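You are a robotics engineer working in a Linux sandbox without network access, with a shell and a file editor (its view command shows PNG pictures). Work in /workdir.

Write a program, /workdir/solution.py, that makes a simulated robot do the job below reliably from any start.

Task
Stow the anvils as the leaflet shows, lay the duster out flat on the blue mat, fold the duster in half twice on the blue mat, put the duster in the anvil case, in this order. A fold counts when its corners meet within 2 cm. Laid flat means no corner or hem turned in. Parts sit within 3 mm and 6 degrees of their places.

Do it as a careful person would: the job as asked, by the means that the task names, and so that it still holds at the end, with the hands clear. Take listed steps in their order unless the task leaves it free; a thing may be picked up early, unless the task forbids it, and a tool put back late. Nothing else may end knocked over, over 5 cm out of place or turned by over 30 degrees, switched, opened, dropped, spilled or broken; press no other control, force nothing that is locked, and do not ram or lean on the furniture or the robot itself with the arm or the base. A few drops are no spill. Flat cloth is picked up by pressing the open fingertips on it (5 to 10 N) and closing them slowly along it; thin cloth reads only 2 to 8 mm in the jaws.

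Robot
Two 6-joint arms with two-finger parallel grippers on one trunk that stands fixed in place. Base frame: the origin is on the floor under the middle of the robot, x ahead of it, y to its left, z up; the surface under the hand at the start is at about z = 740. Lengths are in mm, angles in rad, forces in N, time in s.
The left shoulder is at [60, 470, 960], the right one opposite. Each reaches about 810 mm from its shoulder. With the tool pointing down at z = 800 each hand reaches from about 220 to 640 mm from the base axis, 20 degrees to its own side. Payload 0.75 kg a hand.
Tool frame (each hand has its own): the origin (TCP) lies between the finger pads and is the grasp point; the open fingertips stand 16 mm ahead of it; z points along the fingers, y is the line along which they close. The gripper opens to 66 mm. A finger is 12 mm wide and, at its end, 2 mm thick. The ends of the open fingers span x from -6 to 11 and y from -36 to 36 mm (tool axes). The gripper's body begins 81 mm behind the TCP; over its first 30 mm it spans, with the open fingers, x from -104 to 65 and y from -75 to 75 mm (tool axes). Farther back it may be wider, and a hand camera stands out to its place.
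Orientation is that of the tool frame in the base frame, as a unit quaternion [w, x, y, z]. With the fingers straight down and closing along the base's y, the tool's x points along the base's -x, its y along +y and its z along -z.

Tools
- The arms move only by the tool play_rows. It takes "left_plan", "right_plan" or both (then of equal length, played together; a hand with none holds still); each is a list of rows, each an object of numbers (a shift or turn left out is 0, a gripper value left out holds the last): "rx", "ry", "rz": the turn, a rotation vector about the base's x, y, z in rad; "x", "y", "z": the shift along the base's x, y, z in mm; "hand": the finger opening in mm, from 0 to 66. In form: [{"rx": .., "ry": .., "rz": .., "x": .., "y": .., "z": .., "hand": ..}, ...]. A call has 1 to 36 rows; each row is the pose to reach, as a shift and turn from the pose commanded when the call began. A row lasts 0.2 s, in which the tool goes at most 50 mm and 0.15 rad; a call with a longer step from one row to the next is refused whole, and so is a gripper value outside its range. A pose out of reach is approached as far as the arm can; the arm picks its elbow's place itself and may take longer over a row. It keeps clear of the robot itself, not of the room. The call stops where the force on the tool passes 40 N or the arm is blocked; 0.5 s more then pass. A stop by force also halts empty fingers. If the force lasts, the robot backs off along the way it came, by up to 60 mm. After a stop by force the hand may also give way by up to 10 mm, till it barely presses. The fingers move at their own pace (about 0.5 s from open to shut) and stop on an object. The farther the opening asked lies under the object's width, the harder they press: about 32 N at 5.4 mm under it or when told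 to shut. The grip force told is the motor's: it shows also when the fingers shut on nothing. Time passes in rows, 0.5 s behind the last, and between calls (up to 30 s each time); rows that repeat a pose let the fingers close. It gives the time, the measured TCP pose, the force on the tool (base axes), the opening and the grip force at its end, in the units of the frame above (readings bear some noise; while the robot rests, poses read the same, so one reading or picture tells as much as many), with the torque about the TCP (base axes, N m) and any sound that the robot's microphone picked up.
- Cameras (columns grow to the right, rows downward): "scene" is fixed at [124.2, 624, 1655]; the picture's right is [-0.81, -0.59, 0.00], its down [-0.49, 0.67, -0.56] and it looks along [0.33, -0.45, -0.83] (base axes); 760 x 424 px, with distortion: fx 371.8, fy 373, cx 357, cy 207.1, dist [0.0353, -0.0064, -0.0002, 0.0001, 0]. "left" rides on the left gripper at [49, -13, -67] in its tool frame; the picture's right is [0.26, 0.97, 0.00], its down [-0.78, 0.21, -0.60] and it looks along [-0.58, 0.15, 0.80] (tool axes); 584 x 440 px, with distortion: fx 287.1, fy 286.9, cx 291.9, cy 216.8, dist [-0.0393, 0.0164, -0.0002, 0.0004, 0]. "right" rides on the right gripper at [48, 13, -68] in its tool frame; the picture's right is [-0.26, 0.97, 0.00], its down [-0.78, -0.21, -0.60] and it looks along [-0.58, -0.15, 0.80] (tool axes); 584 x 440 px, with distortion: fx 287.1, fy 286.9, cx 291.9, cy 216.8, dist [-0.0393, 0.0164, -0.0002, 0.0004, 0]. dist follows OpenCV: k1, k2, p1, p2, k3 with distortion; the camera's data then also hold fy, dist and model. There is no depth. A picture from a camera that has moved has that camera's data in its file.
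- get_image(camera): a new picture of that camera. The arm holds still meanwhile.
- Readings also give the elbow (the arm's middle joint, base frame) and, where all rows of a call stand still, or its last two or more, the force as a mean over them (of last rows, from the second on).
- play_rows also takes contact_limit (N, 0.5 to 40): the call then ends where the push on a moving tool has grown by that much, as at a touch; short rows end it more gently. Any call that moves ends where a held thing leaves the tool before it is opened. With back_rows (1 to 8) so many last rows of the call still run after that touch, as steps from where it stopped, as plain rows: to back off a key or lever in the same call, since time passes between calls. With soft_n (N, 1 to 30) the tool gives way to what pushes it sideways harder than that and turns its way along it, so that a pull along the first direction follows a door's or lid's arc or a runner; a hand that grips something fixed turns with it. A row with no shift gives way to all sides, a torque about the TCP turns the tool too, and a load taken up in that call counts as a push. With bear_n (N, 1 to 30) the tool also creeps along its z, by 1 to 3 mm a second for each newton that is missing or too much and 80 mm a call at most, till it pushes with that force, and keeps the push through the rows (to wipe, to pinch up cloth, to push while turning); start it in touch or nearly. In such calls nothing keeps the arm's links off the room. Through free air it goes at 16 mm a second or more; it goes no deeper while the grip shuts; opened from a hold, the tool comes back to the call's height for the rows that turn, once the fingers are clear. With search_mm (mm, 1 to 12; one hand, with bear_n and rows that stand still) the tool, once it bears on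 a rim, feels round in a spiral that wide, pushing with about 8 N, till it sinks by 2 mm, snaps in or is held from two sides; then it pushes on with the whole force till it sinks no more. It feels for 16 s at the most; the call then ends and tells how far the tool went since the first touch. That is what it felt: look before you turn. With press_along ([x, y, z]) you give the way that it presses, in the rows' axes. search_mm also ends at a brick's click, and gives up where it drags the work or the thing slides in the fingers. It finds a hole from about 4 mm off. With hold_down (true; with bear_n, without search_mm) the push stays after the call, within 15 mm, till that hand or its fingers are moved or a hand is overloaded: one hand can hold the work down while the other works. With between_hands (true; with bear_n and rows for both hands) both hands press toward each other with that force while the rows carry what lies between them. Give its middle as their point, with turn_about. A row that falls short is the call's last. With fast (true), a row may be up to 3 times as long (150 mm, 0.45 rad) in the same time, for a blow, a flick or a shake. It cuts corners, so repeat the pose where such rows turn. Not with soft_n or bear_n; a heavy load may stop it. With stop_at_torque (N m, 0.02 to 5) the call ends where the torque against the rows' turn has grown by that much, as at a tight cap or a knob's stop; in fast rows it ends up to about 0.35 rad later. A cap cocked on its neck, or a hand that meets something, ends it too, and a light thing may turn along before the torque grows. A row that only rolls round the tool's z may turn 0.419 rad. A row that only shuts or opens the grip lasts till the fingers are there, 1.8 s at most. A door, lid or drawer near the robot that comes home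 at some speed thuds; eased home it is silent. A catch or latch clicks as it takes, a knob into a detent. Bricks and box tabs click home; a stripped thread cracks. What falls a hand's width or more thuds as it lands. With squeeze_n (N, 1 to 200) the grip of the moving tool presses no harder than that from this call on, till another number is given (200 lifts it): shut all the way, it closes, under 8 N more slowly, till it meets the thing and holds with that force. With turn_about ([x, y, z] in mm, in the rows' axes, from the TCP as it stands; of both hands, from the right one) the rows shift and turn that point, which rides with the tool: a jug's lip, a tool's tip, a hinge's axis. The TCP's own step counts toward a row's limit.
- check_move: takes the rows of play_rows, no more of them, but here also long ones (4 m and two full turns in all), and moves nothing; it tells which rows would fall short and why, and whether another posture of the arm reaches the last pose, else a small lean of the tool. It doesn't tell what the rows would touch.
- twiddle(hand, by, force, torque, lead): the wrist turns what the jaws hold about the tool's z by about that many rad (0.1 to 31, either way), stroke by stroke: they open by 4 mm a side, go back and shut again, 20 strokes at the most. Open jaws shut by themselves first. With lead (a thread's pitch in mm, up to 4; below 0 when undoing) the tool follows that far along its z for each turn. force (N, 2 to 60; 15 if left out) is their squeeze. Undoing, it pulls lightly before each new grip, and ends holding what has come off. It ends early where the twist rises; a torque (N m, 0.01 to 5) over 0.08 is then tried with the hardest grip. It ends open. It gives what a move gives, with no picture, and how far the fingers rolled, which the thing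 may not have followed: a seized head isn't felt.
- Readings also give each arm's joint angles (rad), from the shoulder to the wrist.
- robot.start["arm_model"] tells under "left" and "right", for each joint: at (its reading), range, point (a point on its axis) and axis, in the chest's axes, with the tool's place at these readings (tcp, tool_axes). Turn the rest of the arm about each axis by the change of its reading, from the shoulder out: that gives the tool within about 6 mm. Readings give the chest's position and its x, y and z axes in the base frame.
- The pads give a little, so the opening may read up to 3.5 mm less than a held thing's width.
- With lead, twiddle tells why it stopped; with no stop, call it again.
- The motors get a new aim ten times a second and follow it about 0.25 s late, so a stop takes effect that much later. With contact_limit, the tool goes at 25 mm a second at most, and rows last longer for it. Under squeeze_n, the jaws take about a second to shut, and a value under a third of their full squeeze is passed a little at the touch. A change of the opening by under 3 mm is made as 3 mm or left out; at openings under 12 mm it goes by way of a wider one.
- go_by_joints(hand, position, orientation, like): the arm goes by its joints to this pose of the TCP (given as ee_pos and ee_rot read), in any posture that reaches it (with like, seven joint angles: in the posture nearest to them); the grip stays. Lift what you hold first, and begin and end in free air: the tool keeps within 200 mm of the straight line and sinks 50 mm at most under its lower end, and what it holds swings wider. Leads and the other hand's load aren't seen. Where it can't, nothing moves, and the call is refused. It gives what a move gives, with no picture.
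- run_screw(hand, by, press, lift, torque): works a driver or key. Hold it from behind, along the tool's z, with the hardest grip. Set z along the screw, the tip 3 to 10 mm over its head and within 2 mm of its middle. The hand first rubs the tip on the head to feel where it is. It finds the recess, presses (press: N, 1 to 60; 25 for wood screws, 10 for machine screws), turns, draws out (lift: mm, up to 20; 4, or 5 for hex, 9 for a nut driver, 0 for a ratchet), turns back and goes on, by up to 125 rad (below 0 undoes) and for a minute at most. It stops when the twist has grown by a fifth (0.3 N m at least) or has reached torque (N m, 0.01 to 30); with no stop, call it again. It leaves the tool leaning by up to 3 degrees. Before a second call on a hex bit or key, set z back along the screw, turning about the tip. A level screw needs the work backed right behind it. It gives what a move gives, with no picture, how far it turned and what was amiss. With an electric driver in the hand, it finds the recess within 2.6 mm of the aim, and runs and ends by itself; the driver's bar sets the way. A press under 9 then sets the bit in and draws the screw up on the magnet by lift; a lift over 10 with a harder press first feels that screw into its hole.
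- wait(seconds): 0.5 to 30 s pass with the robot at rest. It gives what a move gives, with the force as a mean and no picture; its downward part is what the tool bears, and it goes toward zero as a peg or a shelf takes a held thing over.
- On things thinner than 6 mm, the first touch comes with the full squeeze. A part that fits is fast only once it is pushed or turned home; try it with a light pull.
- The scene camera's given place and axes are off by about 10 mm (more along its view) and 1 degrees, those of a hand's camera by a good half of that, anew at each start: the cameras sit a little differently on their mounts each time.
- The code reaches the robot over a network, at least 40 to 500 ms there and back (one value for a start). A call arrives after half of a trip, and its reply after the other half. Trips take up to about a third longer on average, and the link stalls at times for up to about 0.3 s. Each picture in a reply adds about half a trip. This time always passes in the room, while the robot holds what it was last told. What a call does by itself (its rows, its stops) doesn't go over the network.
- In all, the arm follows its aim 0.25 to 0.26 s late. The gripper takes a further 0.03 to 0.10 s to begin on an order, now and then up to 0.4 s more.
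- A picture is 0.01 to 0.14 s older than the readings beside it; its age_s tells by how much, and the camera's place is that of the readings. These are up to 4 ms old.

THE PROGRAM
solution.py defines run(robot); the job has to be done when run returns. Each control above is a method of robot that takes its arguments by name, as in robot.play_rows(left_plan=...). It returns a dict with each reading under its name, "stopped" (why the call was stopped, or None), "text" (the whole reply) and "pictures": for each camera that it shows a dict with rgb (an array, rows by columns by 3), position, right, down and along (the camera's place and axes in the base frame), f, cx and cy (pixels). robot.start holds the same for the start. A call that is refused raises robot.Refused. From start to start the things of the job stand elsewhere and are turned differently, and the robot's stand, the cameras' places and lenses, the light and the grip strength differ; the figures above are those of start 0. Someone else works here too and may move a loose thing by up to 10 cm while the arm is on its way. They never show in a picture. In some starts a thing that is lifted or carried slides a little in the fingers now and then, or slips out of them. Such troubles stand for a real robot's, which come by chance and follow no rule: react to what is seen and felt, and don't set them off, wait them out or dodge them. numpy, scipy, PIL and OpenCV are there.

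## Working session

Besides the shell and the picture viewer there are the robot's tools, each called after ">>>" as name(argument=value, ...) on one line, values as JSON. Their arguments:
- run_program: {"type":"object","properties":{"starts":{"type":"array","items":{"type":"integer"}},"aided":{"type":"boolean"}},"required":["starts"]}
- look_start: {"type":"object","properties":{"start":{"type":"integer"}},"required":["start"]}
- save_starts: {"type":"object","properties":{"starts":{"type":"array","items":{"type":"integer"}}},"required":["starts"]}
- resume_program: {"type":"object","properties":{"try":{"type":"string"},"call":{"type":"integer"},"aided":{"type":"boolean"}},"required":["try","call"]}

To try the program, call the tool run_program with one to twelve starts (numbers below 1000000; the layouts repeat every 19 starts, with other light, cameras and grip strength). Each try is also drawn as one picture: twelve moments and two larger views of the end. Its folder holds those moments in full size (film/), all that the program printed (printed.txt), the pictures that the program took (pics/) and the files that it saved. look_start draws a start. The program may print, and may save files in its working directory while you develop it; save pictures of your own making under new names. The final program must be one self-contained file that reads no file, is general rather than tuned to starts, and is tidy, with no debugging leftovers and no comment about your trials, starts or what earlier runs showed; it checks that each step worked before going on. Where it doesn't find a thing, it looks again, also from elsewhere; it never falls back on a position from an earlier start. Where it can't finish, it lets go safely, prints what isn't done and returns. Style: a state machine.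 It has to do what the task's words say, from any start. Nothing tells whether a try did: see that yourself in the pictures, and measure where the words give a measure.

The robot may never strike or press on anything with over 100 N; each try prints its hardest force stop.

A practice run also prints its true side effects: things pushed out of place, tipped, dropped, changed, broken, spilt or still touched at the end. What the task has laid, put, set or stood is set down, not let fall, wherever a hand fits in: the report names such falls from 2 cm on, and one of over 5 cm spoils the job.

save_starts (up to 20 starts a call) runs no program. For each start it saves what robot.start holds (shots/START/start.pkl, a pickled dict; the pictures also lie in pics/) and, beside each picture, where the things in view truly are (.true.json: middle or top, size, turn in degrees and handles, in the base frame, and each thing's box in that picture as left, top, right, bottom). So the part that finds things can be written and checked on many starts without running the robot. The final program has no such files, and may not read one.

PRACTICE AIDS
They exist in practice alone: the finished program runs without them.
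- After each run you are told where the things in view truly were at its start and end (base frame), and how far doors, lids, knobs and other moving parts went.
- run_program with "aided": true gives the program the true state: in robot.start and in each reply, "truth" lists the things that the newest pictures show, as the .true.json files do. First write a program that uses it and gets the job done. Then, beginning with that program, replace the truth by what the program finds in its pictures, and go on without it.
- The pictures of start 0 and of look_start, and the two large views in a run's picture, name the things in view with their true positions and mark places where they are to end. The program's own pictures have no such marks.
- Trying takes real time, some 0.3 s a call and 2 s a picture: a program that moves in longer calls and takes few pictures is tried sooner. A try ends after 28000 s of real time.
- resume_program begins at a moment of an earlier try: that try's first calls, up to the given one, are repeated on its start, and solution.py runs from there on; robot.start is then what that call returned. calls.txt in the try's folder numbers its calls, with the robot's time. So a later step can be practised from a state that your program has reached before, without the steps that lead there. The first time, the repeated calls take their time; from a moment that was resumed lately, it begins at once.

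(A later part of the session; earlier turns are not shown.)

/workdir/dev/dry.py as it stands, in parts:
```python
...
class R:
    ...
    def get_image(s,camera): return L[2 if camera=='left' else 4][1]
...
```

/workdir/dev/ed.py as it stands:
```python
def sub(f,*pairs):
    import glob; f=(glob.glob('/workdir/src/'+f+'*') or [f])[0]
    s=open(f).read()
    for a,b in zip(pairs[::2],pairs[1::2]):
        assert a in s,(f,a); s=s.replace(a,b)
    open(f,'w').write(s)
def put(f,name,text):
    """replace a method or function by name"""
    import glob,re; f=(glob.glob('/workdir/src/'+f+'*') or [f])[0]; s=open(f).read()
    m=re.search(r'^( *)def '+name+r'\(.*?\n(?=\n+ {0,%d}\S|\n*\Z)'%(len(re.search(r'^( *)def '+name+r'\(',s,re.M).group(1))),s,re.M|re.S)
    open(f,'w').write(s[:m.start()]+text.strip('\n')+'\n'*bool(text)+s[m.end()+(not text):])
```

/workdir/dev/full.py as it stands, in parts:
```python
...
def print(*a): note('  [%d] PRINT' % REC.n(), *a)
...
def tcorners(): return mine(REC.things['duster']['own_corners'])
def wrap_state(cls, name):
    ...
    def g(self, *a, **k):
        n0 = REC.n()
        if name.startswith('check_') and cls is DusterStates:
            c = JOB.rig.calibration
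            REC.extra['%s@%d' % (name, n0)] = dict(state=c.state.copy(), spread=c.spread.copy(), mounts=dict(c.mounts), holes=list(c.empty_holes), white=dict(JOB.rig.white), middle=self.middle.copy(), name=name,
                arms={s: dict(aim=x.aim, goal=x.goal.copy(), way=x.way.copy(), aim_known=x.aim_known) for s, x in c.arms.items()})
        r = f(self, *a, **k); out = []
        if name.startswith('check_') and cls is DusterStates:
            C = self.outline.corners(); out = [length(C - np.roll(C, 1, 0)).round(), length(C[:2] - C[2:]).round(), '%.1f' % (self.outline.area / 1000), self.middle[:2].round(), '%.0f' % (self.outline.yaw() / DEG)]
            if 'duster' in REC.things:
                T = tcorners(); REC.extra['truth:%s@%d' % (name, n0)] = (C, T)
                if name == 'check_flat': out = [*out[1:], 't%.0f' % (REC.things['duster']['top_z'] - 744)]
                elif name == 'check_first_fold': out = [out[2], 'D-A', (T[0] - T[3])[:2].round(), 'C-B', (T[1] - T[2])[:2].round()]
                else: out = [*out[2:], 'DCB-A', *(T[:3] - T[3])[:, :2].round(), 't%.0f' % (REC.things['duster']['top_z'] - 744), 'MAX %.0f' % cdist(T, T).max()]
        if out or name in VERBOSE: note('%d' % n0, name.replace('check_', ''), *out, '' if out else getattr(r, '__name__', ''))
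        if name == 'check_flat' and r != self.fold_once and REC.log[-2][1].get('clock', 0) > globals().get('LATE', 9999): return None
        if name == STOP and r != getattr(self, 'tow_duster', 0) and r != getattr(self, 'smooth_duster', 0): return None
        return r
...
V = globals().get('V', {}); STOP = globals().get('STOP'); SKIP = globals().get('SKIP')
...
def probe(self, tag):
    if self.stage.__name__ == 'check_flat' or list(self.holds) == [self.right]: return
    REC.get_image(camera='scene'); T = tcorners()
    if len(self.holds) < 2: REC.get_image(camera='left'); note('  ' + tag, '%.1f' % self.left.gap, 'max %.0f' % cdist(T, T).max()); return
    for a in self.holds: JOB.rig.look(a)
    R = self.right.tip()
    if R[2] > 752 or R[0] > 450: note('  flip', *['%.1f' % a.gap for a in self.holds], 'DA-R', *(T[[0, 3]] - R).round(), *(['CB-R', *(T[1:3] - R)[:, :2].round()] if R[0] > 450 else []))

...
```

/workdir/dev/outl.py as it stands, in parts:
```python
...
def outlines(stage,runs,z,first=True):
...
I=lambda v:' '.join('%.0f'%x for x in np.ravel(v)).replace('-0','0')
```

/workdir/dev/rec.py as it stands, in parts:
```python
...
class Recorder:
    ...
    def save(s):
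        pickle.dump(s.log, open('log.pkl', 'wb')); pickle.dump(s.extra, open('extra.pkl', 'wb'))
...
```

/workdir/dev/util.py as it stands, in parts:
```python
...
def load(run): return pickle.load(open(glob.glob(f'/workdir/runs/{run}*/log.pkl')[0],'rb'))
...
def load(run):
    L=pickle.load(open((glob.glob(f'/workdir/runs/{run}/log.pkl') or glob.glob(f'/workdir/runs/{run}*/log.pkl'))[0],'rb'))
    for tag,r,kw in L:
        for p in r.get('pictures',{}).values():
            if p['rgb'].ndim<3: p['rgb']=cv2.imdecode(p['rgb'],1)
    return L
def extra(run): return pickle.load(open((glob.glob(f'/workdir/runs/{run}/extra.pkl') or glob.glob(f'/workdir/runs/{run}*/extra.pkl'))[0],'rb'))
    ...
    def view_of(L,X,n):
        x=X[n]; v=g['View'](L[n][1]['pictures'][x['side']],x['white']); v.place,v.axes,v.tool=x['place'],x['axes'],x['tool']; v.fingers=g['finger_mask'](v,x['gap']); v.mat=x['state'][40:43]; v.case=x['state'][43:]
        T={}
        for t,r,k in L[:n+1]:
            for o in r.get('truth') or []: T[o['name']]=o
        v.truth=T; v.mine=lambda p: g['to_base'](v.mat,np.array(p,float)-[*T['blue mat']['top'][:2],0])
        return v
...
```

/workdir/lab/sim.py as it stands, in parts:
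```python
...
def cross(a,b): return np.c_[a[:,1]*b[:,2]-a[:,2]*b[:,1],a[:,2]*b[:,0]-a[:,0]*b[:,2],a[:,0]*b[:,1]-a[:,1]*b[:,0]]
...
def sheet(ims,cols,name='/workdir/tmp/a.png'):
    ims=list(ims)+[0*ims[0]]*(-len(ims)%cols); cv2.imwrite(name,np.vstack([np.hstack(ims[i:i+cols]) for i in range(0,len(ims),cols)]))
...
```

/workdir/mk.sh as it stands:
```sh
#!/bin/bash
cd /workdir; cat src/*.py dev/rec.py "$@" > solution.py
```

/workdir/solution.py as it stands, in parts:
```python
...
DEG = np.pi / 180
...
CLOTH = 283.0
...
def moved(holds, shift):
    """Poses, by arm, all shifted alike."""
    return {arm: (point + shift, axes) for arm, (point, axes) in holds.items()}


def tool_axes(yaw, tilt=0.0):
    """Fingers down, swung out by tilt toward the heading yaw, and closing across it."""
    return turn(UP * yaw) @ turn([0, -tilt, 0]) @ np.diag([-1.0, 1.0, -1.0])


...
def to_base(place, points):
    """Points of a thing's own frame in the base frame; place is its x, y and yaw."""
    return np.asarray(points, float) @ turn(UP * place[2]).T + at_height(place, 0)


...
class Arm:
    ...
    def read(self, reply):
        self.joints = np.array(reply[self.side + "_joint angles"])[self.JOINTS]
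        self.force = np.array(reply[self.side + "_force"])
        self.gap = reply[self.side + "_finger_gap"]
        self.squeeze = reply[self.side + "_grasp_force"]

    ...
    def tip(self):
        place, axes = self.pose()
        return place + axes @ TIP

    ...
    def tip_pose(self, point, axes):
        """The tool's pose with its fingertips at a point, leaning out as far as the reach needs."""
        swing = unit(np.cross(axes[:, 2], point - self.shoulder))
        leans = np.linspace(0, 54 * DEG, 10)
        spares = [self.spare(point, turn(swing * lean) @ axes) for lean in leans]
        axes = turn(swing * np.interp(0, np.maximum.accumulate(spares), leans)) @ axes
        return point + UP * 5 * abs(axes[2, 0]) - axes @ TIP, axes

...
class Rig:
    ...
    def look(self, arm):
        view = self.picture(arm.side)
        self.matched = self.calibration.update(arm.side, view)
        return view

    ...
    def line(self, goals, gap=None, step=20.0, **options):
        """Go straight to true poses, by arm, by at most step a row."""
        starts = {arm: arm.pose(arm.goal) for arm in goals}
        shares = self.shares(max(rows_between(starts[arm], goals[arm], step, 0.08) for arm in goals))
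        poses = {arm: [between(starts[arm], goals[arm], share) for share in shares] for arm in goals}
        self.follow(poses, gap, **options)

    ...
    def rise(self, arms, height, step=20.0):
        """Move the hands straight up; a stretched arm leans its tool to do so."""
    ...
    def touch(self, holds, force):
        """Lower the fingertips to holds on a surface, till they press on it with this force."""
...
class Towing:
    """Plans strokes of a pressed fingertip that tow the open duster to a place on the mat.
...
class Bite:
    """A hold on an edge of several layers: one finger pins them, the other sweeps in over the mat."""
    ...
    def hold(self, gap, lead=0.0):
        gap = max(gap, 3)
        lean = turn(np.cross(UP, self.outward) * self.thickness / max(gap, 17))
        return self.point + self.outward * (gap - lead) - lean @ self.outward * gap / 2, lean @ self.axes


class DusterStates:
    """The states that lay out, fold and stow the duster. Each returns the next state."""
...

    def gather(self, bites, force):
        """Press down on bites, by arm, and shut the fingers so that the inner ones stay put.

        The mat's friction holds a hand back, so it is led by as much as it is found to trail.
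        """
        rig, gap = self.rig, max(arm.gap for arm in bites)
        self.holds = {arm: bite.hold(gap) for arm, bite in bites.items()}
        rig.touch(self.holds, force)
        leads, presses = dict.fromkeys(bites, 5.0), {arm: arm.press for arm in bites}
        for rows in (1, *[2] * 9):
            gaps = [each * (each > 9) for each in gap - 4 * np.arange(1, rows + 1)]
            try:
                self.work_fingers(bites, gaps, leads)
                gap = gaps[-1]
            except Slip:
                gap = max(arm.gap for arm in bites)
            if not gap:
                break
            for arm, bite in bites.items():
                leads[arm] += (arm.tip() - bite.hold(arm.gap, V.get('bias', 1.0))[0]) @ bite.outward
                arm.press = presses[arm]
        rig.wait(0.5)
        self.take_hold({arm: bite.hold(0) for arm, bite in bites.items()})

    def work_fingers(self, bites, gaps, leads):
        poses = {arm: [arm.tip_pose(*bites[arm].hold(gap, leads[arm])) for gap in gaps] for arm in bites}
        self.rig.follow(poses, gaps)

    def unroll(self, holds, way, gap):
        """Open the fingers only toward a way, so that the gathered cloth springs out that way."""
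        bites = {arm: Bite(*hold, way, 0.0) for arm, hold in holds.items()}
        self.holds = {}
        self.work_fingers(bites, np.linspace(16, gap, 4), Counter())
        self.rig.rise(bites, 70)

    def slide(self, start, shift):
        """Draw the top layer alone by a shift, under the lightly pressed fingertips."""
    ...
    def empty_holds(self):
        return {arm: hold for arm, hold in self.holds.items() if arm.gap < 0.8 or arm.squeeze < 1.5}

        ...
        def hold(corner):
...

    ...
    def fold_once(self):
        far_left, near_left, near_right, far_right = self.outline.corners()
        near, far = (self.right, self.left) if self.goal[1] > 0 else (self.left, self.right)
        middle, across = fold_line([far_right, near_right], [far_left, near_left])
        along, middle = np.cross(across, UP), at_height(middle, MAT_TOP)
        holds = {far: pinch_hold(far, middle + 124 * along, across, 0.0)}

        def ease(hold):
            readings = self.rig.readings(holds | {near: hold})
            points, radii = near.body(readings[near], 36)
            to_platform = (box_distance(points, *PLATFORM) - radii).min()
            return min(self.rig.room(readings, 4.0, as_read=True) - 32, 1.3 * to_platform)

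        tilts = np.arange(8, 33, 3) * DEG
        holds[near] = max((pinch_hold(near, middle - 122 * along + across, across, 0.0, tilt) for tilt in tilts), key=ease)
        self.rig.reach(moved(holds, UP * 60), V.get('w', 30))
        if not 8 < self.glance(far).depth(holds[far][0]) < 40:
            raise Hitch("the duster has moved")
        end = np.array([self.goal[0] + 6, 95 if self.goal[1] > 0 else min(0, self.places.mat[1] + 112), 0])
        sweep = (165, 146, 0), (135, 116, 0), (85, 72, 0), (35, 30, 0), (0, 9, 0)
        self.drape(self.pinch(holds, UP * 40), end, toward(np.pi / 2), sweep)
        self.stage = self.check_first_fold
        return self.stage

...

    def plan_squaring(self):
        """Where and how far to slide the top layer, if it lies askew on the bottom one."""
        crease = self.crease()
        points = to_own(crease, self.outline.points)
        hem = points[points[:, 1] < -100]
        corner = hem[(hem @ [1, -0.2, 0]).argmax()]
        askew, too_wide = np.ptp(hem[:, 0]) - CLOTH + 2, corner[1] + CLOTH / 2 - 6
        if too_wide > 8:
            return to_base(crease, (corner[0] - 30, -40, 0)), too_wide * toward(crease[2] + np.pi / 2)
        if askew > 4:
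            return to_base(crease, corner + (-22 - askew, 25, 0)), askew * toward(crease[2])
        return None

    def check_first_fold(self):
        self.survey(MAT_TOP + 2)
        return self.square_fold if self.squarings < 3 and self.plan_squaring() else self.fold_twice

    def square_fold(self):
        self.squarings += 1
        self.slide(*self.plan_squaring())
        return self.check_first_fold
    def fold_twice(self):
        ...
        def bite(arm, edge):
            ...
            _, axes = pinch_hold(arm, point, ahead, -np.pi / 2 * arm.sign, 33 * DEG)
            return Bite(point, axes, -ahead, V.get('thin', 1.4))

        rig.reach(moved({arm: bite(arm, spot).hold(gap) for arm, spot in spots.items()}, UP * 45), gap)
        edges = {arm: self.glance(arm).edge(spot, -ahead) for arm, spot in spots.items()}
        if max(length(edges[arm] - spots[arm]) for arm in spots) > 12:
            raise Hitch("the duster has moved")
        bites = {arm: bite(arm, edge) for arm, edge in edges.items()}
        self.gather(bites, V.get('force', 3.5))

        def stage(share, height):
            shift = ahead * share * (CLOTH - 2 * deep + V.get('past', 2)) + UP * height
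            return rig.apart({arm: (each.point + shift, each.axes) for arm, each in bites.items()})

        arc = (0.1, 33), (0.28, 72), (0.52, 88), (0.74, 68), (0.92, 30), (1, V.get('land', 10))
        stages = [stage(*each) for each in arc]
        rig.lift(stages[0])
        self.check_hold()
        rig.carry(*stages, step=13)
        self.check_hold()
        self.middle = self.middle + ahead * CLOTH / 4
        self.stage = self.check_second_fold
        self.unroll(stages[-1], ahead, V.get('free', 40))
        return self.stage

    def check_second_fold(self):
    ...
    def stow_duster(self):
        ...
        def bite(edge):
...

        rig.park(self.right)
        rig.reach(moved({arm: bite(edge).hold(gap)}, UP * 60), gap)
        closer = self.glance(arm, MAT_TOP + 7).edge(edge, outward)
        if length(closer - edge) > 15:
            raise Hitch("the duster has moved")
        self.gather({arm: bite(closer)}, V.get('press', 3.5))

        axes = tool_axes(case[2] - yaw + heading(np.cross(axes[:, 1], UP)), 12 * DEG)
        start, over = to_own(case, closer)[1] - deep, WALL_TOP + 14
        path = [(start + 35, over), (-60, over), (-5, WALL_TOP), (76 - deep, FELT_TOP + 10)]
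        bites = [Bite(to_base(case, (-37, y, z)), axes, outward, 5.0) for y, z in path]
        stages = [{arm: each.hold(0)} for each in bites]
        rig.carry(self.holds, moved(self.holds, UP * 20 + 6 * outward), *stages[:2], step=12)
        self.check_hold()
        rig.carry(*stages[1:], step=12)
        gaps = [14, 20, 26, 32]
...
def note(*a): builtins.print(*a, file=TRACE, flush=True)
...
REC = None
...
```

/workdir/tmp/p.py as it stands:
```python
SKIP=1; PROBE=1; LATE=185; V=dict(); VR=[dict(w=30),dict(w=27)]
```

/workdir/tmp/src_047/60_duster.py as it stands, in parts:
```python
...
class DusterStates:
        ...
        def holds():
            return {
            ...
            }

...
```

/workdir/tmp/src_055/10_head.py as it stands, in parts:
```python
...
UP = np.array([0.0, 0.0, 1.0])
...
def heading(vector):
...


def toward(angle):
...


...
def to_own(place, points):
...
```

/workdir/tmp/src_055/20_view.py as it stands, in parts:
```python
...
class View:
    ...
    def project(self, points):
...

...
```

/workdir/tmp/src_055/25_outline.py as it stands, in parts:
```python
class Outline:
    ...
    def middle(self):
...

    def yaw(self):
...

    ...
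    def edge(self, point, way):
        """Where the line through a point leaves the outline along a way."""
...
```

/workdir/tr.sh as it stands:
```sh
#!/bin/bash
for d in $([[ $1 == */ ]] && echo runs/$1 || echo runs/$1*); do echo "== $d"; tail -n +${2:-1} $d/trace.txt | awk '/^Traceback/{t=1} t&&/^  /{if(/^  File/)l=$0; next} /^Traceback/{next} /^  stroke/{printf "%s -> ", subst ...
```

```bash
cd /workdir && cat tf.sh; ./tf.sh 055 1 150; cat tmp/z1.py; python tmp/z1.py 055
```

```text
#!/bin/bash
# trace without the towing lines (only the last flat check)
for d in runs/$1*; do ./tr.sh ${d#runs/}/ ${2:-1} 200 | awk '/^==/{next} / flat \[/{f=$0; sub(/.*-> /,"",f); n++; next} {if(f){print "x" n, f; f=""}; print} END{if(f)print "x" n, f}' | sed 's/ slid[^e].*//; s/PRINT //; s/_fold//; s/DCB-A//' | cut -c1-${3:-130}; done
layout 0 w=27
x8 78 flat [397 396] 76.4 [441 67] 0 t0 
97 first 37.7 D-A [-13 -7] C-B [-10 -17] 
 slide [0 18]
105 first 37.0 D-A [-6 -9] C-B [-4 2] 
 slide [-0 15]
112 first 36.9 D-A [1 -11] C-B [2 15] 
 slide [-0 18]
119 first 37.1 D-A [2 -11] C-B [3 18] 
 flip 2.3 3.1 DA-R [2 -15 18] [0 -9 -4]
 flip 2.3 3.1 DA-R [-4 -17 15] [-1 -8 -5] CB-R [30 -3] [29 -17]
145 second 19.5 [535 50] 2  [18 -14] [6 2] [4 -12] t25 MAX 27 
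 pinched 7.4 max 27
 hangs 2.7 max 27
167 stowed 20.8 [499 325] 5  [13 -12] [-2 -2] [-9 -31] t34 MAX 36 
layout 10 w=30
x5 50 flat [398 397] 76.1 [439 -60] 1 t0 
 EMPTY 63 right
75 first 38.1 D-A [-13 -10] C-B [-11 -22] 
 slide [-1 18]
83 first 37.4 D-A [-3 -14] C-B [-2 -5] 
 flip 3.0 4.5 DA-R [-5 -23 1] [-0 -10 -5]
 flip 3.2 4.5 DA-R [-4 -23 0] [-0 -9 -6] CB-R [27 -19] [30 -12]
110 second 19.6 [541 -49] 5  [35 -9] [13 -9] [16 -2] t24 MAX 39 
 pinched 3.2 max 42
 hangs 3.2 max 47
133 stowed 20.2 [477 287] -13  [36 -10] [14 -1] [20 4] t39 MAX 38 
layout 12 w=30
x3 31 flat [398 397] 76.4 [425 -114] -3 t0 
l [122 122] 40@63 -> [40] CLOSE {'left case': 7}
x4 41 flat [401 392] 75.9 [441 -94] -1 t2 
l [-121 123] 28@135 -> 46 smooth_duster check_flat
x6 60 flat [397 395] 76.1 [440 -91] 2 t0 
88 first 37.9 D-A [4 -10] C-B [5 -1] 
 flip 3.2 3.5 DA-R [-1 -23 24] [-1 -17 -4]
 [113] CLOSE {'left case': 5}
 flip 3.2 3.5 DA-R [-1 -23 24] [-1 -16 -3] CB-R [29 -26] [28 -22]
 [117] CLOSE {'left case': 0}
118 second 19.1 [546 -61] 1  [16 -8] [-9 -10] [-10 -6] t24 MAX 26 
 pinched 3.3 max 31
 hangs 2.8 max 29
142 stowed 19.7 [481 199] -15  [19 -13] [-9 -10] [-10 -8] t45 MAX 30 
layout 13 w=30
x8 78 flat [400 391] 76.1 [445 -82] 0 t3 
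layout 16 w=27
x7 73 flat [400 394] 76.3 [454 -69] -3 t1 
91 first 37.8 D-A [-9 -3] C-B [-8 -5] 
 slide [-0 12]
99 first 37.8 D-A [-2 -7] C-B [-1 7] 
 flip 2.6 3.8 DA-R [-3 -22 -0] [-0 -11 -5]
 flip 2.6 3.8 DA-R [-3 -21 0] [-0 -10 -5] CB-R [26 -11] [28 -16]
127 second 19.3 [539 -57] -1  [12 -14] [4 -1] [5 -6] t23 MAX 21 
 pinched 3.5 max 22
 hangs 3.5 max 24
150 stowed 20.7 [489 287] -14  [14 -16] [1 -0] [-2 -10] t38 MAX 23 
layout 18 w=27
x9 92 flat [396 395] 76.0 [443 -71] -2 t0 
 EMPTY 106 right left
126 first 38.4 D-A [-15 -9] C-B [-13 -33] 
 slide [-1 24]
136 first 37.5 D-A [-1 -13] C-B [-1 -8] 
 flip 3.4 4.0 DA-R [-6 -22 8] [0 -13 -5]
 flip 3.4 4.1 DA-R [-6 -22 7] [0 -14 -5] CB-R [27 -21] [30 -11]
163 second 18.7 [543 -45] 2  [18 -9] [8 -10] [9 1] t20 MAX 21 
 pinched 7.7 max 23
 hangs 3.1 max 22
186 stowed 20.6 [482 279] -8  [16 -9] [-7 -16] [-11 -14] t27 MAX 28 
layout 3 w=30
x5 50 flat [399 395] 76.5 [435 68] -2 t0 
68 first 38.0 D-A [-9 -7] C-B [-7 -5] 
 slide [6 -0]
78 first 37.7 D-A [-1 -14] C-B [0 1] 
 flip 3.4 8.4 DA-R [-3 -20 1] [-0 -9 -8]
 flip 3.4 8.4 DA-R [-5 -19 0] [-1 -8 -7] CB-R [28 -18] [28 -19]
108 second 18.4 [527 34] 1  [16 -11] [10 -6] [10 -8] t25 MAX 21 
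 pinched 4.8 max 21
 hangs 4.6 max 26
130 stowed 19.7 [497 392] 5  [18 -8] [10 -4] [6 -16] t34 MAX 26 
layout 10 w=30
x5 54 flat [397 396] 76.2 [432 -63] 2 t0 
75 first 38.7 D-A [-18 -4] C-B [-14 -49] 
 flip 3.4 2.3 DA-R [2 -23 3] [0 -18 -6]
 flip 3.6 2.3 DA-R [2 -22 2] [-1 -17 -6] CB-R [24 -32] [42 20]
102 second 19.0 [529 -52] -0  [23 -12] [-1 -17] [17 35] t25 MAX 55 
 pinched 3.9 max 56
 hangs 3.7 max 40
128 stowed 20.0 [476 309] -22  [23 -21] [0 -12] [20 19] t39 MAX 40 
layout 3 w=27
x5 52 flat [399 395] 76.5 [431 70] -2 t0 
 EMPTY 64 left right
82 first 37.7 D-A [-5 -9] C-B [-1 -2] 
 flip 3.1 2.4 DA-R [-6 -27 -2] [-2 -16 -4]
 flip 3.1 2.4 DA-R [-6 -27 -4] [-2 -16 -5] CB-R [24 -18] [27 -16]
115 second 20.0 [525 36] -1  [16 -16] [1 -4] [4 -2] t22 MAX 23 
 pinched 4.9 max 24
 hangs 2.8 max 26
138 stowed 20.7 [490 382] -0  [21 -13] [-4 -1] [-2 -10] t34 MAX 28 
layout 16 w=27
x7 75 flat [402 390] 75.4 [438 -63] -0 t7 
l [-122 123] 31@135 -> 79 smooth_duster check_flat
x8 85 flat [400 396] 76.7 [417 -41] -0 t0 
layout 3 w=30
x5 54 flat [399 396] 76.8 [437 74] -1 t0 
 EMPTY 64 left
75 first 37.7 D-A [-7 -6] C-B [-6 -6] 
 slide [4 0]
84 first 37.5 D-A [-3 -10] C-B [-2 -3] 
 flip 2.7 2.7 DA-R [-0 -14 15] [-0 -10 -5]
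 flip 2.7 2.7 DA-R [-2 -16 14] [0 -10 -5] CB-R [30 -21] [33 -19]
113 second 19.6 [529 35] 2  [40 -9] [14 -4] [16 -2] t20 MAX 44 
 pinched 3.1 max 46
 hangs 3.1 max 43
135 stowed 19.8 [482 389] -2  [37 -8] [10 -0] [12 -4] t36 MAX 42 
layout 7 w=30
x7 73 flat [401 392] 76.2 [437 -67] -0 t3 
l [-121 123] 27@135 -> 80 smooth_duster check_flat
x8 85 flat [400 396] 76.7 [419 -50] -0 t0 
import sys; sys.path.insert(0,'/workdir/dev')
from outl import *
ims=[];lab=[]
for r,ns,o,T in outlines('second',[sys.argv[1]],748):
    L=load(r); X=extra(r); v=view_of(L,X,ns[0]); p=v.project(o.middle()[None])[0]; im=L[ns[0]][1]['pictures']['left']['rgb']
    im=cv2.getRectSubPix(im,(230,230),tuple(map(float,p))); g=im[...,0].astype(float); m=np.median(g[80:150,80:150]); ims.append(np.clip((g/m-0.55)*400,0,255).astype(np.uint8)); lab.append(r[9:]); print(r,I(T[:,2]-742))
sheet(ims,'tmp/a.png',5,lab,1.2)
055_start0 5 3 1 20
055_start10 7 3 2 21
055_start12 1 3 1 18
055_start16 16 3 1 20
055_start18 11 2 1 18
055_start22 15 3 1 18
055_start29 1 2 2 16
055_start3 12 3 1 13
055_start41 3 4 1 19
```

View /workdir/tmp/a.png

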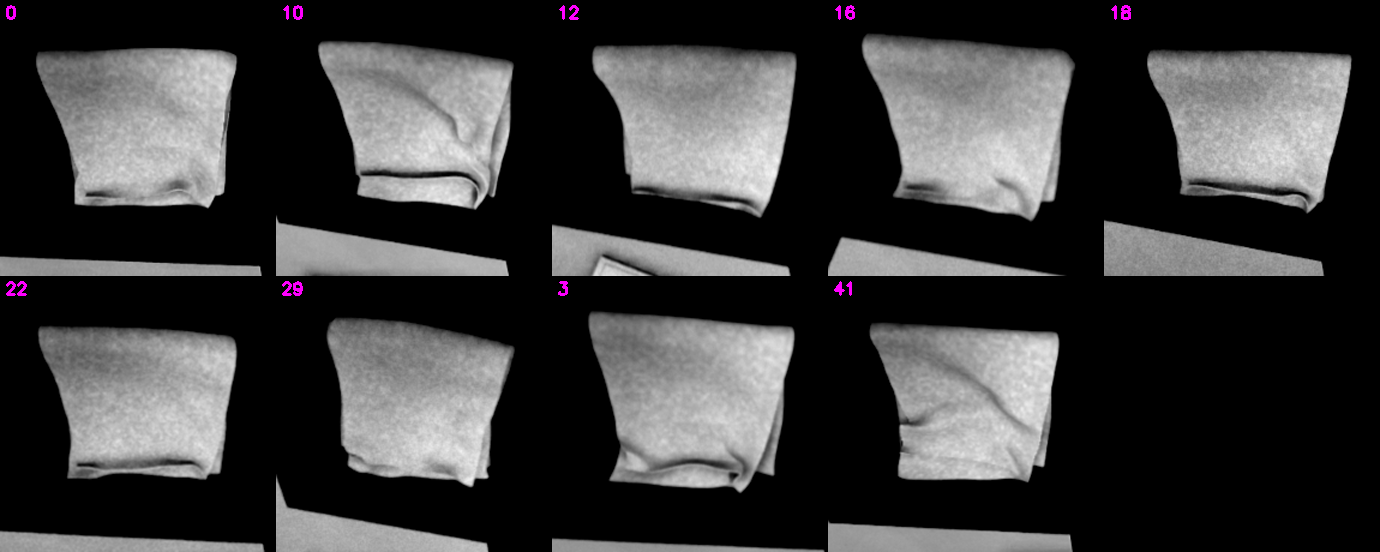

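```bash
cd /workdir && cat > tmp/z2.py <<'E'
import sys; sys.path.insert(0,'/workdir/dev')
from outl import *
ims=[];lab=[]
for r,ns,o,T in outlines('second',[sys.argv[1]],748):
    if len(sys.argv)>2 and r[9:] not in sys.argv[2:]: continue
    L=load(r); X=extra(r); v=view_of(L,X,ns[0]); p=v.project(o.middle()[None])[0]; im=L[ns[0]][1]['pictures']['left']['rgb']
    im=cv2.getRectSubPix(im,(200,200),tuple(map(float,p))); g=im[...,0].astype(float); m=np.median(g[70:130,70:130]); g=np.clip((g/m-0.3)*270,0,255).astype(np.uint8)
    g=cv2.cvtColor(cv2.resize(g,None,fx=2.5,fy=2.5,interpolation=cv2.INTER_CUBIC),cv2.COLOR_GRAY2RGB)
    for n,q in zip('DCBA',v.project(T)):
        q=((q-p+100)*2.5).astype(int); cv2.circle(g,tuple(map(int,q)),3,(255,0,0),-1); cv2.putText(g,n,(int(q[0])+6,int(q[1])+4),0,0.5,(0,255,0))
    ims.append(g); lab.append(r[9:]); print(r,I(v.place-o.middle()))
sheet(ims,'tmp/a.png',3,lab,1)
E
python tmp/z2.py 055 10 18 22 41 12 3
```

```text
055_start10 -156 49 264
055_start12 -150 68 255
055_start18 -154 48 256
055_start22 -129 16 268
055_start3 -118 19 265
055_start41 -140 18 275
```

View /workdir/tmp/a.png

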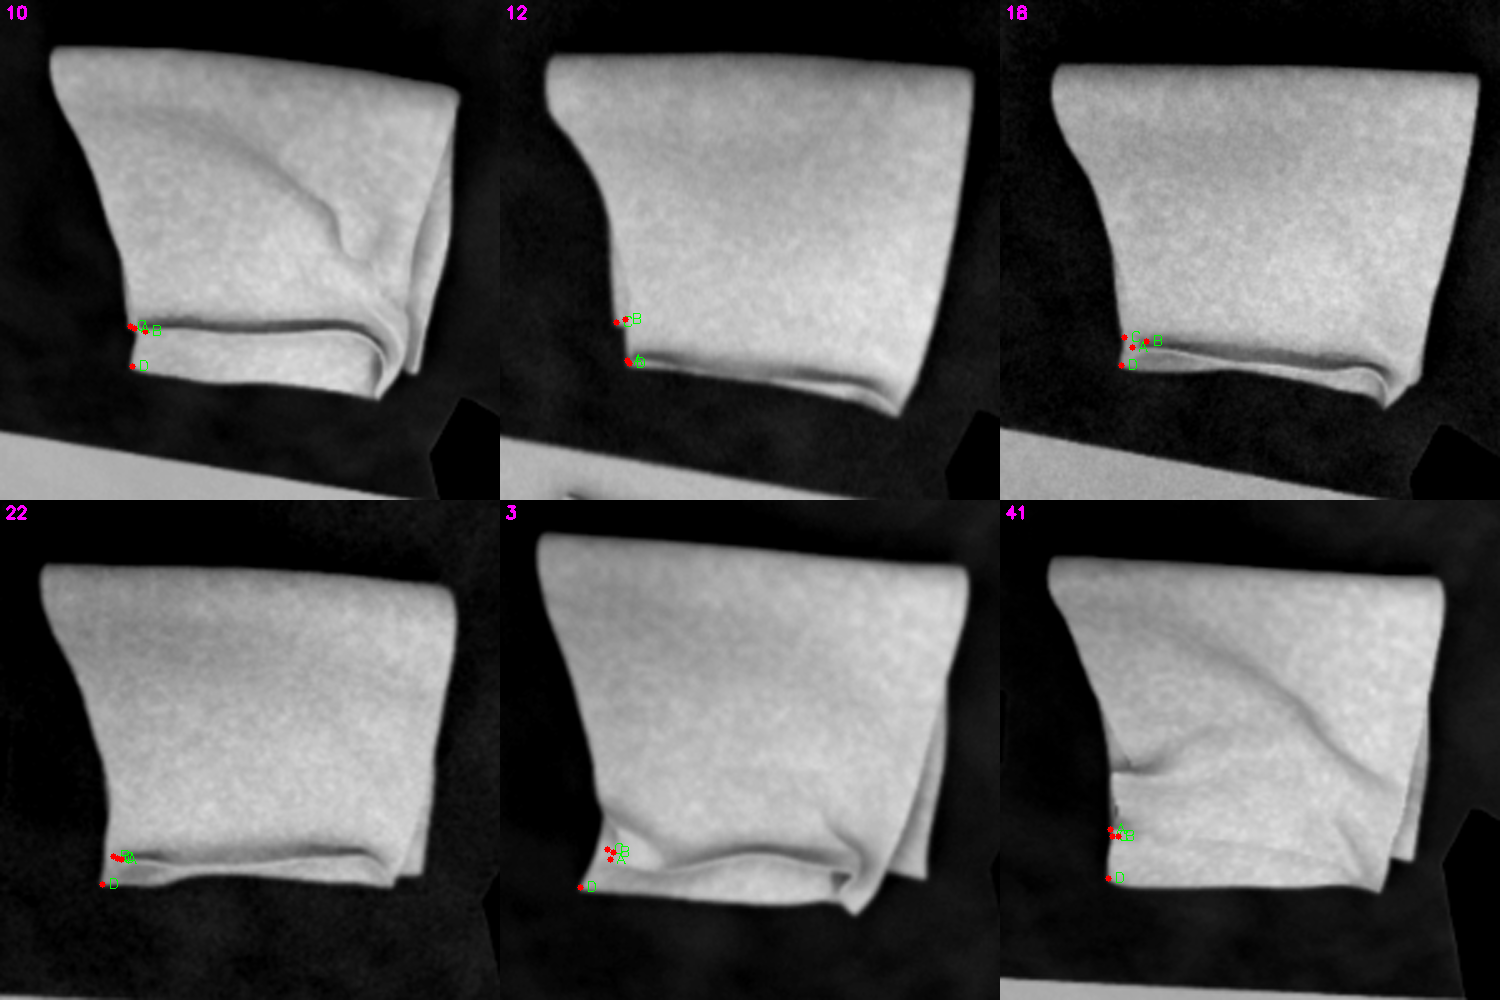

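```bash
cd /workdir && cat dev/outl.py; cat > tmp/q1.py <<'E'
import sys; sys.path.insert(0,'/workdir/dev')
from outl import *
rows=[]
for r,ns,o,T in outlines('first',['052','053','054','055'],744):
    if o.area<35000: continue
    try:
        ahead=toward(o.yaw()); mid=o.middle()
        near,far=(o.edge(mid+by*ahead,np.cross(UP,ahead)) for by in (-80,80)); cr=np.r_[(near+far)[:2]/2,heading(far-near)]
    except Exception as e: print(r,e); continue
    P=to_own(cr,o.points); t=to_own(cr,T); x0=(t[0]-t[3]+t[1]-t[2])[0]/2; yD=(t[0]-t[3])[1]; yC=(t[1]-t[2])[1]
    def ln(a,b): m=(P[:,1]<-a)&(P[:,1]>-b); return np.median(P[m&(P[:,0]>100),0])-np.median(P[m&(P[:,0]<-100),0])
    def wd(a,b): m=(P[:,0]>a)&(P[:,0]<b); return np.median(P[m&(P[:,1]>-50),1])-np.median(P[m&(P[:,1]<-100),1])
    hem=P[P[:,1]<-75]; c=hem[(hem@[1,-0.2,0]).argmax()]
    rows.append([x0,yD,yC,ln(10,30),ln(90,110),wd(-120,-90),wd(90,120),-c[1],np.ptp(hem[:,0]),o.area/100])
R=np.array(rows); R=R[np.argsort(R[:,2])]
print('x0 yD yC | len crease, len hem, w near, w far, corner, ptp, area')
for r in R: print(I(r))
np.save('tmp/q1.npy',R)
E
python tmp/q1.py
```

```text
# cache of outlines: python dev/outl.py stage RUN...
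import sys; sys.path.insert(0,'/workdir/dev')
from util import *
source(globals())
def outlines(stage,runs,z,first=True):
  for run in runs:
   for d in sorted(glob.glob(f'/workdir/runs/{run}*')):
    r=d.split('/')[-1]; f=f'/workdir/tmp/o_{r}_{stage}.pkl'
    if not os.path.exists(f):
        L=load(r); X=extra(r); out=[]
        for k in [k for k in X if str(k).startswith('truth:check_'+stage)]:
            n=int(k.split('@')[1])+1; o=None; ns=[]
            while n<len(L):
                kw=L[n][2]
                if any(p[-1].get('hand',66)<66 for s,p in kw.items() if 'plan' in s): break
                if n in X:
                    v=view_of(L,X,n); o=(o or Outline(v.mat,z)).add(v); ns.append(n)
                    if o.area>4000 and not o.hidden.any(): break
                n+=1
            out.append((ns,dict(points=o.points,hidden=o.hidden,ranges=o.ranges,area=o.area),X[k][1]))
        pickle.dump(out,open(f,'wb'))
    for ns,dd,T in pickle.load(open(f,'rb'))[:1 if first else None]:
        o=Outline.__new__(Outline); o.__dict__.update(dd); yield r,ns,o,T
I=lambda v:' '.join('%.0f'%x for x in np.ravel(v)).replace('-0','0')
x0 yD yC | len crease, len hem, w near, w far, corner, ptp, area
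-16 -4 -49 282 275 137 137 89 294 387
-15 -8 -32 272 284 136 143 112 294 384
-15 -2 -30 277 286 135 138 104 293 379
-12 -10 -22 283 286 135 133 116 290 381
-10 -5 -22 283 283 135 133 118 289 382
-7 -9 -18 278 280 137 137 124 286 383
-11 -7 -17 281 283 133 130 118 289 377
-8 -9 -15 280 281 135 136 124 288 380
-8 -9 -13 278 279 136 137 127 287 380
-25 12 -12 284 296 132 130 120 301 383
-2 -10 -7 280 276 136 136 134 282 378
-3 -8 -7 281 276 136 135 132 284 380
-6 -6 -6 276 279 133 135 131 285 377
-13 4 -6 277 286 123 136 129 292 372
-5 -9 -6 280 277 136 136 136 284 381
-4 -9 -6 281 277 136 135 128 284 380
-8 -7 -5 279 281 133 135 132 287 380
-6 -8 -5 281 280 137 135 133 284 381
-9 -3 -5 281 282 134 132 124 289 378
-12 -2 -5 278 282 134 135 129 287 378
-16 12 -5 280 288 139 137 128 295 397
-4 -8 -4 279 277 136 135 135 283 381
-3 -7 -4 280 276 135 136 133 283 380
-3 -8 -4 280 276 136 135 136 283 379
-20 14 -4 282 293 127 136 135 298 378
-2 -12 -3 279 276 137 135 135 281 379
-3 -9 -3 278 277 137 137 135 283 380
-10 4 -3 279 284 136 136 133 290 386
-5 -8 -3 282 278 136 135 131 283 380
-13 5 -3 281 287 132 135 133 291 380
-3 -9 -2 276 275 137 136 131 281 377
-2 -12 -2 278 276 137 135 134 281 379
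-15 22 -1 277 286 149 136 126 293 406
4 -10 -1 276 278 138 135 135 283 379
-3 -11 -1 277 277 136 136 134 281 380
-12 15 0 279 287 134 137 131 292 384
-2 -10 0 278 276 136 136 134 281 380
-2 -9 0 280 275 136 136 133 281 379
-20 18 2 279 293 135 134 130 299 394
0 16 25 272 274 132 146 139 281 386
```

```bash
cd /workdir && cat > tmp/e.py <<'E'
import sys; sys.path.insert(0,'dev')
from ed import *
sub('60',"V.get('w', 30)","36",
"gaps = [each * (each > 9) for each in gap - 4 * np.arange(1, rows + 1)]","gaps = [each if each > 9 else shut for each in gap - 4 * np.arange(1, rows + 1)]",
"            if not gap:\n                break","            if gap <= shut:\n                break",
"def gather(self, bites, force):","def gather(self, bites, force, shut=0.0):",
"self.gather(bites, V.get('force', 3.5))","self.gather(bites, V.get('force', 3.5), V.get('shut', 0))",
"if arm.gap < 0.8 or arm.squeeze < 1.5}","if arm.gap < 0.8 or arm.squeeze < 1.5 and not V.get('shut')}",
"        self.rig.rise(bites, 70)\n","""        self.rig.rise(bites, 32)

    def spread(self, holds, way):
        \"\"\"Pin the cloth with one finger, and with the other brush down the hem that lies along a way.\"\"\"
        bites = {arm: Bite(*hold, way, -2.5) for arm, hold in holds.items()}
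        pins = {arm: bite.hold(12) for arm, bite in bites.items()}
        self.rig.line({arm: arm.tip_pose(*pin) for arm, pin in moved(pins, UP * 36).items()}, 12, step=12)
        self.rig.touch(pins, 2.5)
        self.work_fingers(bites, np.linspace(19, 60, 7), Counter())
        self.rig.rise(bites, 70)
""",
"""        self.unroll(stages[-1], ahead, V.get('free', 40))
""","""        self.unroll(stages[-1], ahead, V.get('free', 40))
        self.spread(moved(stages[-1], -16 * ahead - 7 * UP), ahead)
""",
"axes = tool_axes(case[2] - yaw + heading(np.cross(axes[:, 1], UP)), 12 * DEG)","axes = tool_axes(case[2], 12 * DEG)",
)
put('60','plan_squaring','''
    def plan_squaring(self):
        """Where and how far to slide the top layer, if it overhangs or lies askew on the bottom one."""
        crease = self.crease()
        points = to_own(crease, self.outline.points)
        hem = points[points[:, 1] < -75]
        corner = hem[(hem @ [1, -0.2, 0]).argmax()]
        askew = np.ptp(hem[:, 0]) - CLOTH + 2
        # A fresh crease stands up, which leaves the top layer overhanging along the whole hem.
        near = 7.0 * (self.squarings == 0)
        far = min(corner[1] + CLOTH / 2, near + 4 + 3 * askew) - 4 * (self.squarings > 0)
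        if near or (far > 10 and askew > 3):
            far = max(far, near)
            lever = 79 * (far - near) / (far + near)
            shift = (far + near) / 2 * (1 + (lever / Towing.GYRATION) ** 2)
            return to_base(crease, (lever, -40, 0)), shift * toward(crease[2] + np.pi / 2)
        if askew > 4:
            return to_base(crease, corner + (-22 - askew, 25, 0)), askew * toward(crease[2])
        return None
''')
E
python tmp/e.py && cat >> dev/full.py <<'E'
def tshow(tag):
    REC.get_image(camera='scene'); T = tcorners(); note('  ' + tag, 'CDA-B', *(T[[1, 0, 3]] - T[2]).round(), 'MAX %.0f' % cdist(T, T).max()); return T
if hasattr(DusterStates, 'spread'):
    _spread = DusterStates.spread
    def _spread2(self, *a):
        if globals().get('PROBE'): tshow('freed'); JOB.rig.look(self.right)
        _spread(self, *a)
    DusterStates.spread = _spread2
E
python - <<'E'
import sys; sys.path.insert(0,'/workdir/dev')
from ed import *
sub('/workdir/dev/full.py',"'DCB-A', *(T[:3] - T[3])[:, :2].round(),","*(T[[1, 0, 3]] - T[2]).round(),",
"    if R[2] > 752 or R[0] > 450: note('  flip', *['%.1f' % a.gap for a in self.holds]","    if R[0] > 450: note('  flip', *['%.1f/%.0f' % (a.gap, a.squeeze) for a in self.holds]",
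"    REC.get_image(camera='scene'); T = tcorners()\n    if len(self.holds) < 2:","    if len(self.holds) < 2 and tag == 'pinched' or len(self.holds) == 2 and self.right.tip()[2] < 752 and self.right.tip()[0] < 450: return\n    REC.get_image(camera='scene'); T = tcorners()\n    if len(self.holds) < 2:",
"        if name == 'check_flat' and r != self.fold_once","        if name == 'check_second_fold' and V.get('pull') and not hasattr(self, 'pulled') and (T[0] - T[3])[0] > 15:\n            self.pulled = 1; self.slide(T[3] + (-20, 22, 0), np.array([(T[0] - T[3])[0] - 4, -3, 0])); return self.check_second_fold\n        if name == 'check_flat' and r != self.fold_once")
E
echo "SKIP=1; PROBE=1; LATE=150; V=dict(pull=1); VR=[dict(shut=s,past=p) for s in (0,5) for p in (4,-17)]" > tmp/p.py; ./mk.sh tmp/p.py dev/full.py; python -c "import ast;ast.parse(open('solution.py').read())"; sed -n 1,40p dev/mock.py
```

```text
# kinematic dry run of the duster states with an ideal robot and a rectangular outline
import sys; sys.path.insert(0,'/workdir/dev')
from util import *
source(globals()); V={}
L=pickle.load(open('/workdir/runs/052_start10/log.pkl','rb')); X=extra('052_start10')
def make(yc,st):
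    rig=Rig(type('R',(),{'start':L[0][1]})); c=rig.calibration; c.state[:]=st; c.mat[:]=(485,yc,0); c.case[:]=(525,yc+320,0); rig.worst={}
    def play(paths,gaps=None,**k):
        for i,qs in enumerate(zip(*paths.values())):
            for a,q in zip(paths,qs):
                w=rig.worst; w['jump']=min(w.get('jump',0),-abs(q-a.goal).max()*57); cmd=a.command(q); a.joints=q; a.force=np.array([0,0,20]); a.squeeze=20; a.aim_known=True
                if gaps is not None: a.gap=max(3,gaps[i] if np.ndim(gaps) else gaps)
                P,R=a.body(q,a.gap); O=to_own(c.case,P)
                for k,v in dict(plat=(box_distance(P,*PLATFORM)-R).min(),case=min((box_distance(O,*b)-R).min() for b in CASE_BOXES),elbow=q[2]*57,wrist=q[4]*57,leaf=(705+0.3*(P[:,2]-740)-P[:,0]-R).min()).items(): w[k]=min(v,w.get(k,999))
            w['room']=min(w.get('room',999),rig.room({a:a.goal for a in rig.arms.values()},max(a.gap for a in paths),True))
    rig.play=play; rig.wait=lambda s:0
    for a in rig.arms.values(): a.goal=a.joints=rig.rest(a); a.aim_known=True
    d=DusterStates(rig,None); d.glance=lambda *a:d.outline; return rig,d
def rect(d,c,w,h):
    o=Outline(d.places.mat,743); C=np.array([[w,h,0],[-w,h,0],[-w,-h,0],[w,-h,0]])/2+[*c,743]
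    o.points=np.vstack([np.linspace(C[i-1],C[i],300) for i in range(4)]); o.hidden=np.zeros(1200,bool); o.ranges=np.zeros(1200); o.area=w*h; d.outline=o; d.middle=o.middle()
if __name__=='__main__':
  for yc in(-125,-25,25,75):
    rig,d=make(yc,X[61]['state']); y=25 if yc>0 else -70
    for f,a in((d.fold_once,(d.goal[:2],282,282)),(d.fold_twice,((444,y),282,141)),(d.stow_duster,((515,y),141,141))):
        rect(d,*a); rig.park(*rig.arms.values()); rig.worst={}
        try: f()
        except Hitch as e: print('HITCH',e)
        print(yc,f.__name__,{k:round(v) for k,v in rig.worst.items()})
```

```bash
cd /workdir && python dev/mock.py
```

```text
-125 fold_once {'jump': -8, 'plat': 4, 'case': 77, 'elbow': 36, 'wrist': 44, 'leaf': 113, 'room': 47}
-125 fold_twice {'jump': -6, 'plat': 51, 'case': 1, 'elbow': 38, 'wrist': 18, 'leaf': 94, 'room': 29}
-125 stow_duster {'jump': -7, 'plat': 119, 'case': 12, 'elbow': 54, 'wrist': 23, 'leaf': 176, 'room': 251}
-25 fold_once {'jump': -9, 'plat': 14, 'case': 162, 'elbow': 37, 'wrist': 39, 'leaf': 130, 'room': 30}
-25 fold_twice {'jump': -6, 'plat': 51, 'case': 93, 'elbow': 38, 'wrist': 18, 'leaf': 94, 'room': 29}
-25 stow_duster {'jump': -8, 'plat': 119, 'case': 12, 'elbow': 54, 'wrist': 23, 'leaf': 176, 'room': 251}
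25 fold_once {'jump': -9, 'plat': 18, 'case': 102, 'elbow': 37, 'wrist': 36, 'leaf': 127, 'room': 35}
25 fold_twice {'jump': -9, 'plat': 51, 'case': 61, 'elbow': 42, 'wrist': 17, 'leaf': 94, 'room': 28}
25 stow_duster {'jump': -7, 'plat': 122, 'case': 12, 'elbow': 52, 'wrist': 27, 'leaf': 134, 'room': 315}
75 fold_once {'jump': -9, 'plat': 18, 'case': 148, 'elbow': 37, 'wrist': 36, 'leaf': 121, 'room': 39}
75 fold_twice {'jump': -9, 'plat': 51, 'case': 109, 'elbow': 42, 'wrist': 17, 'leaf': 94, 'room': 28}
75 stow_duster {'jump': -6, 'plat': 122, 'case': 12, 'elbow': 52, 'wrist': 28, 'leaf': 134, 'room': 315}
```

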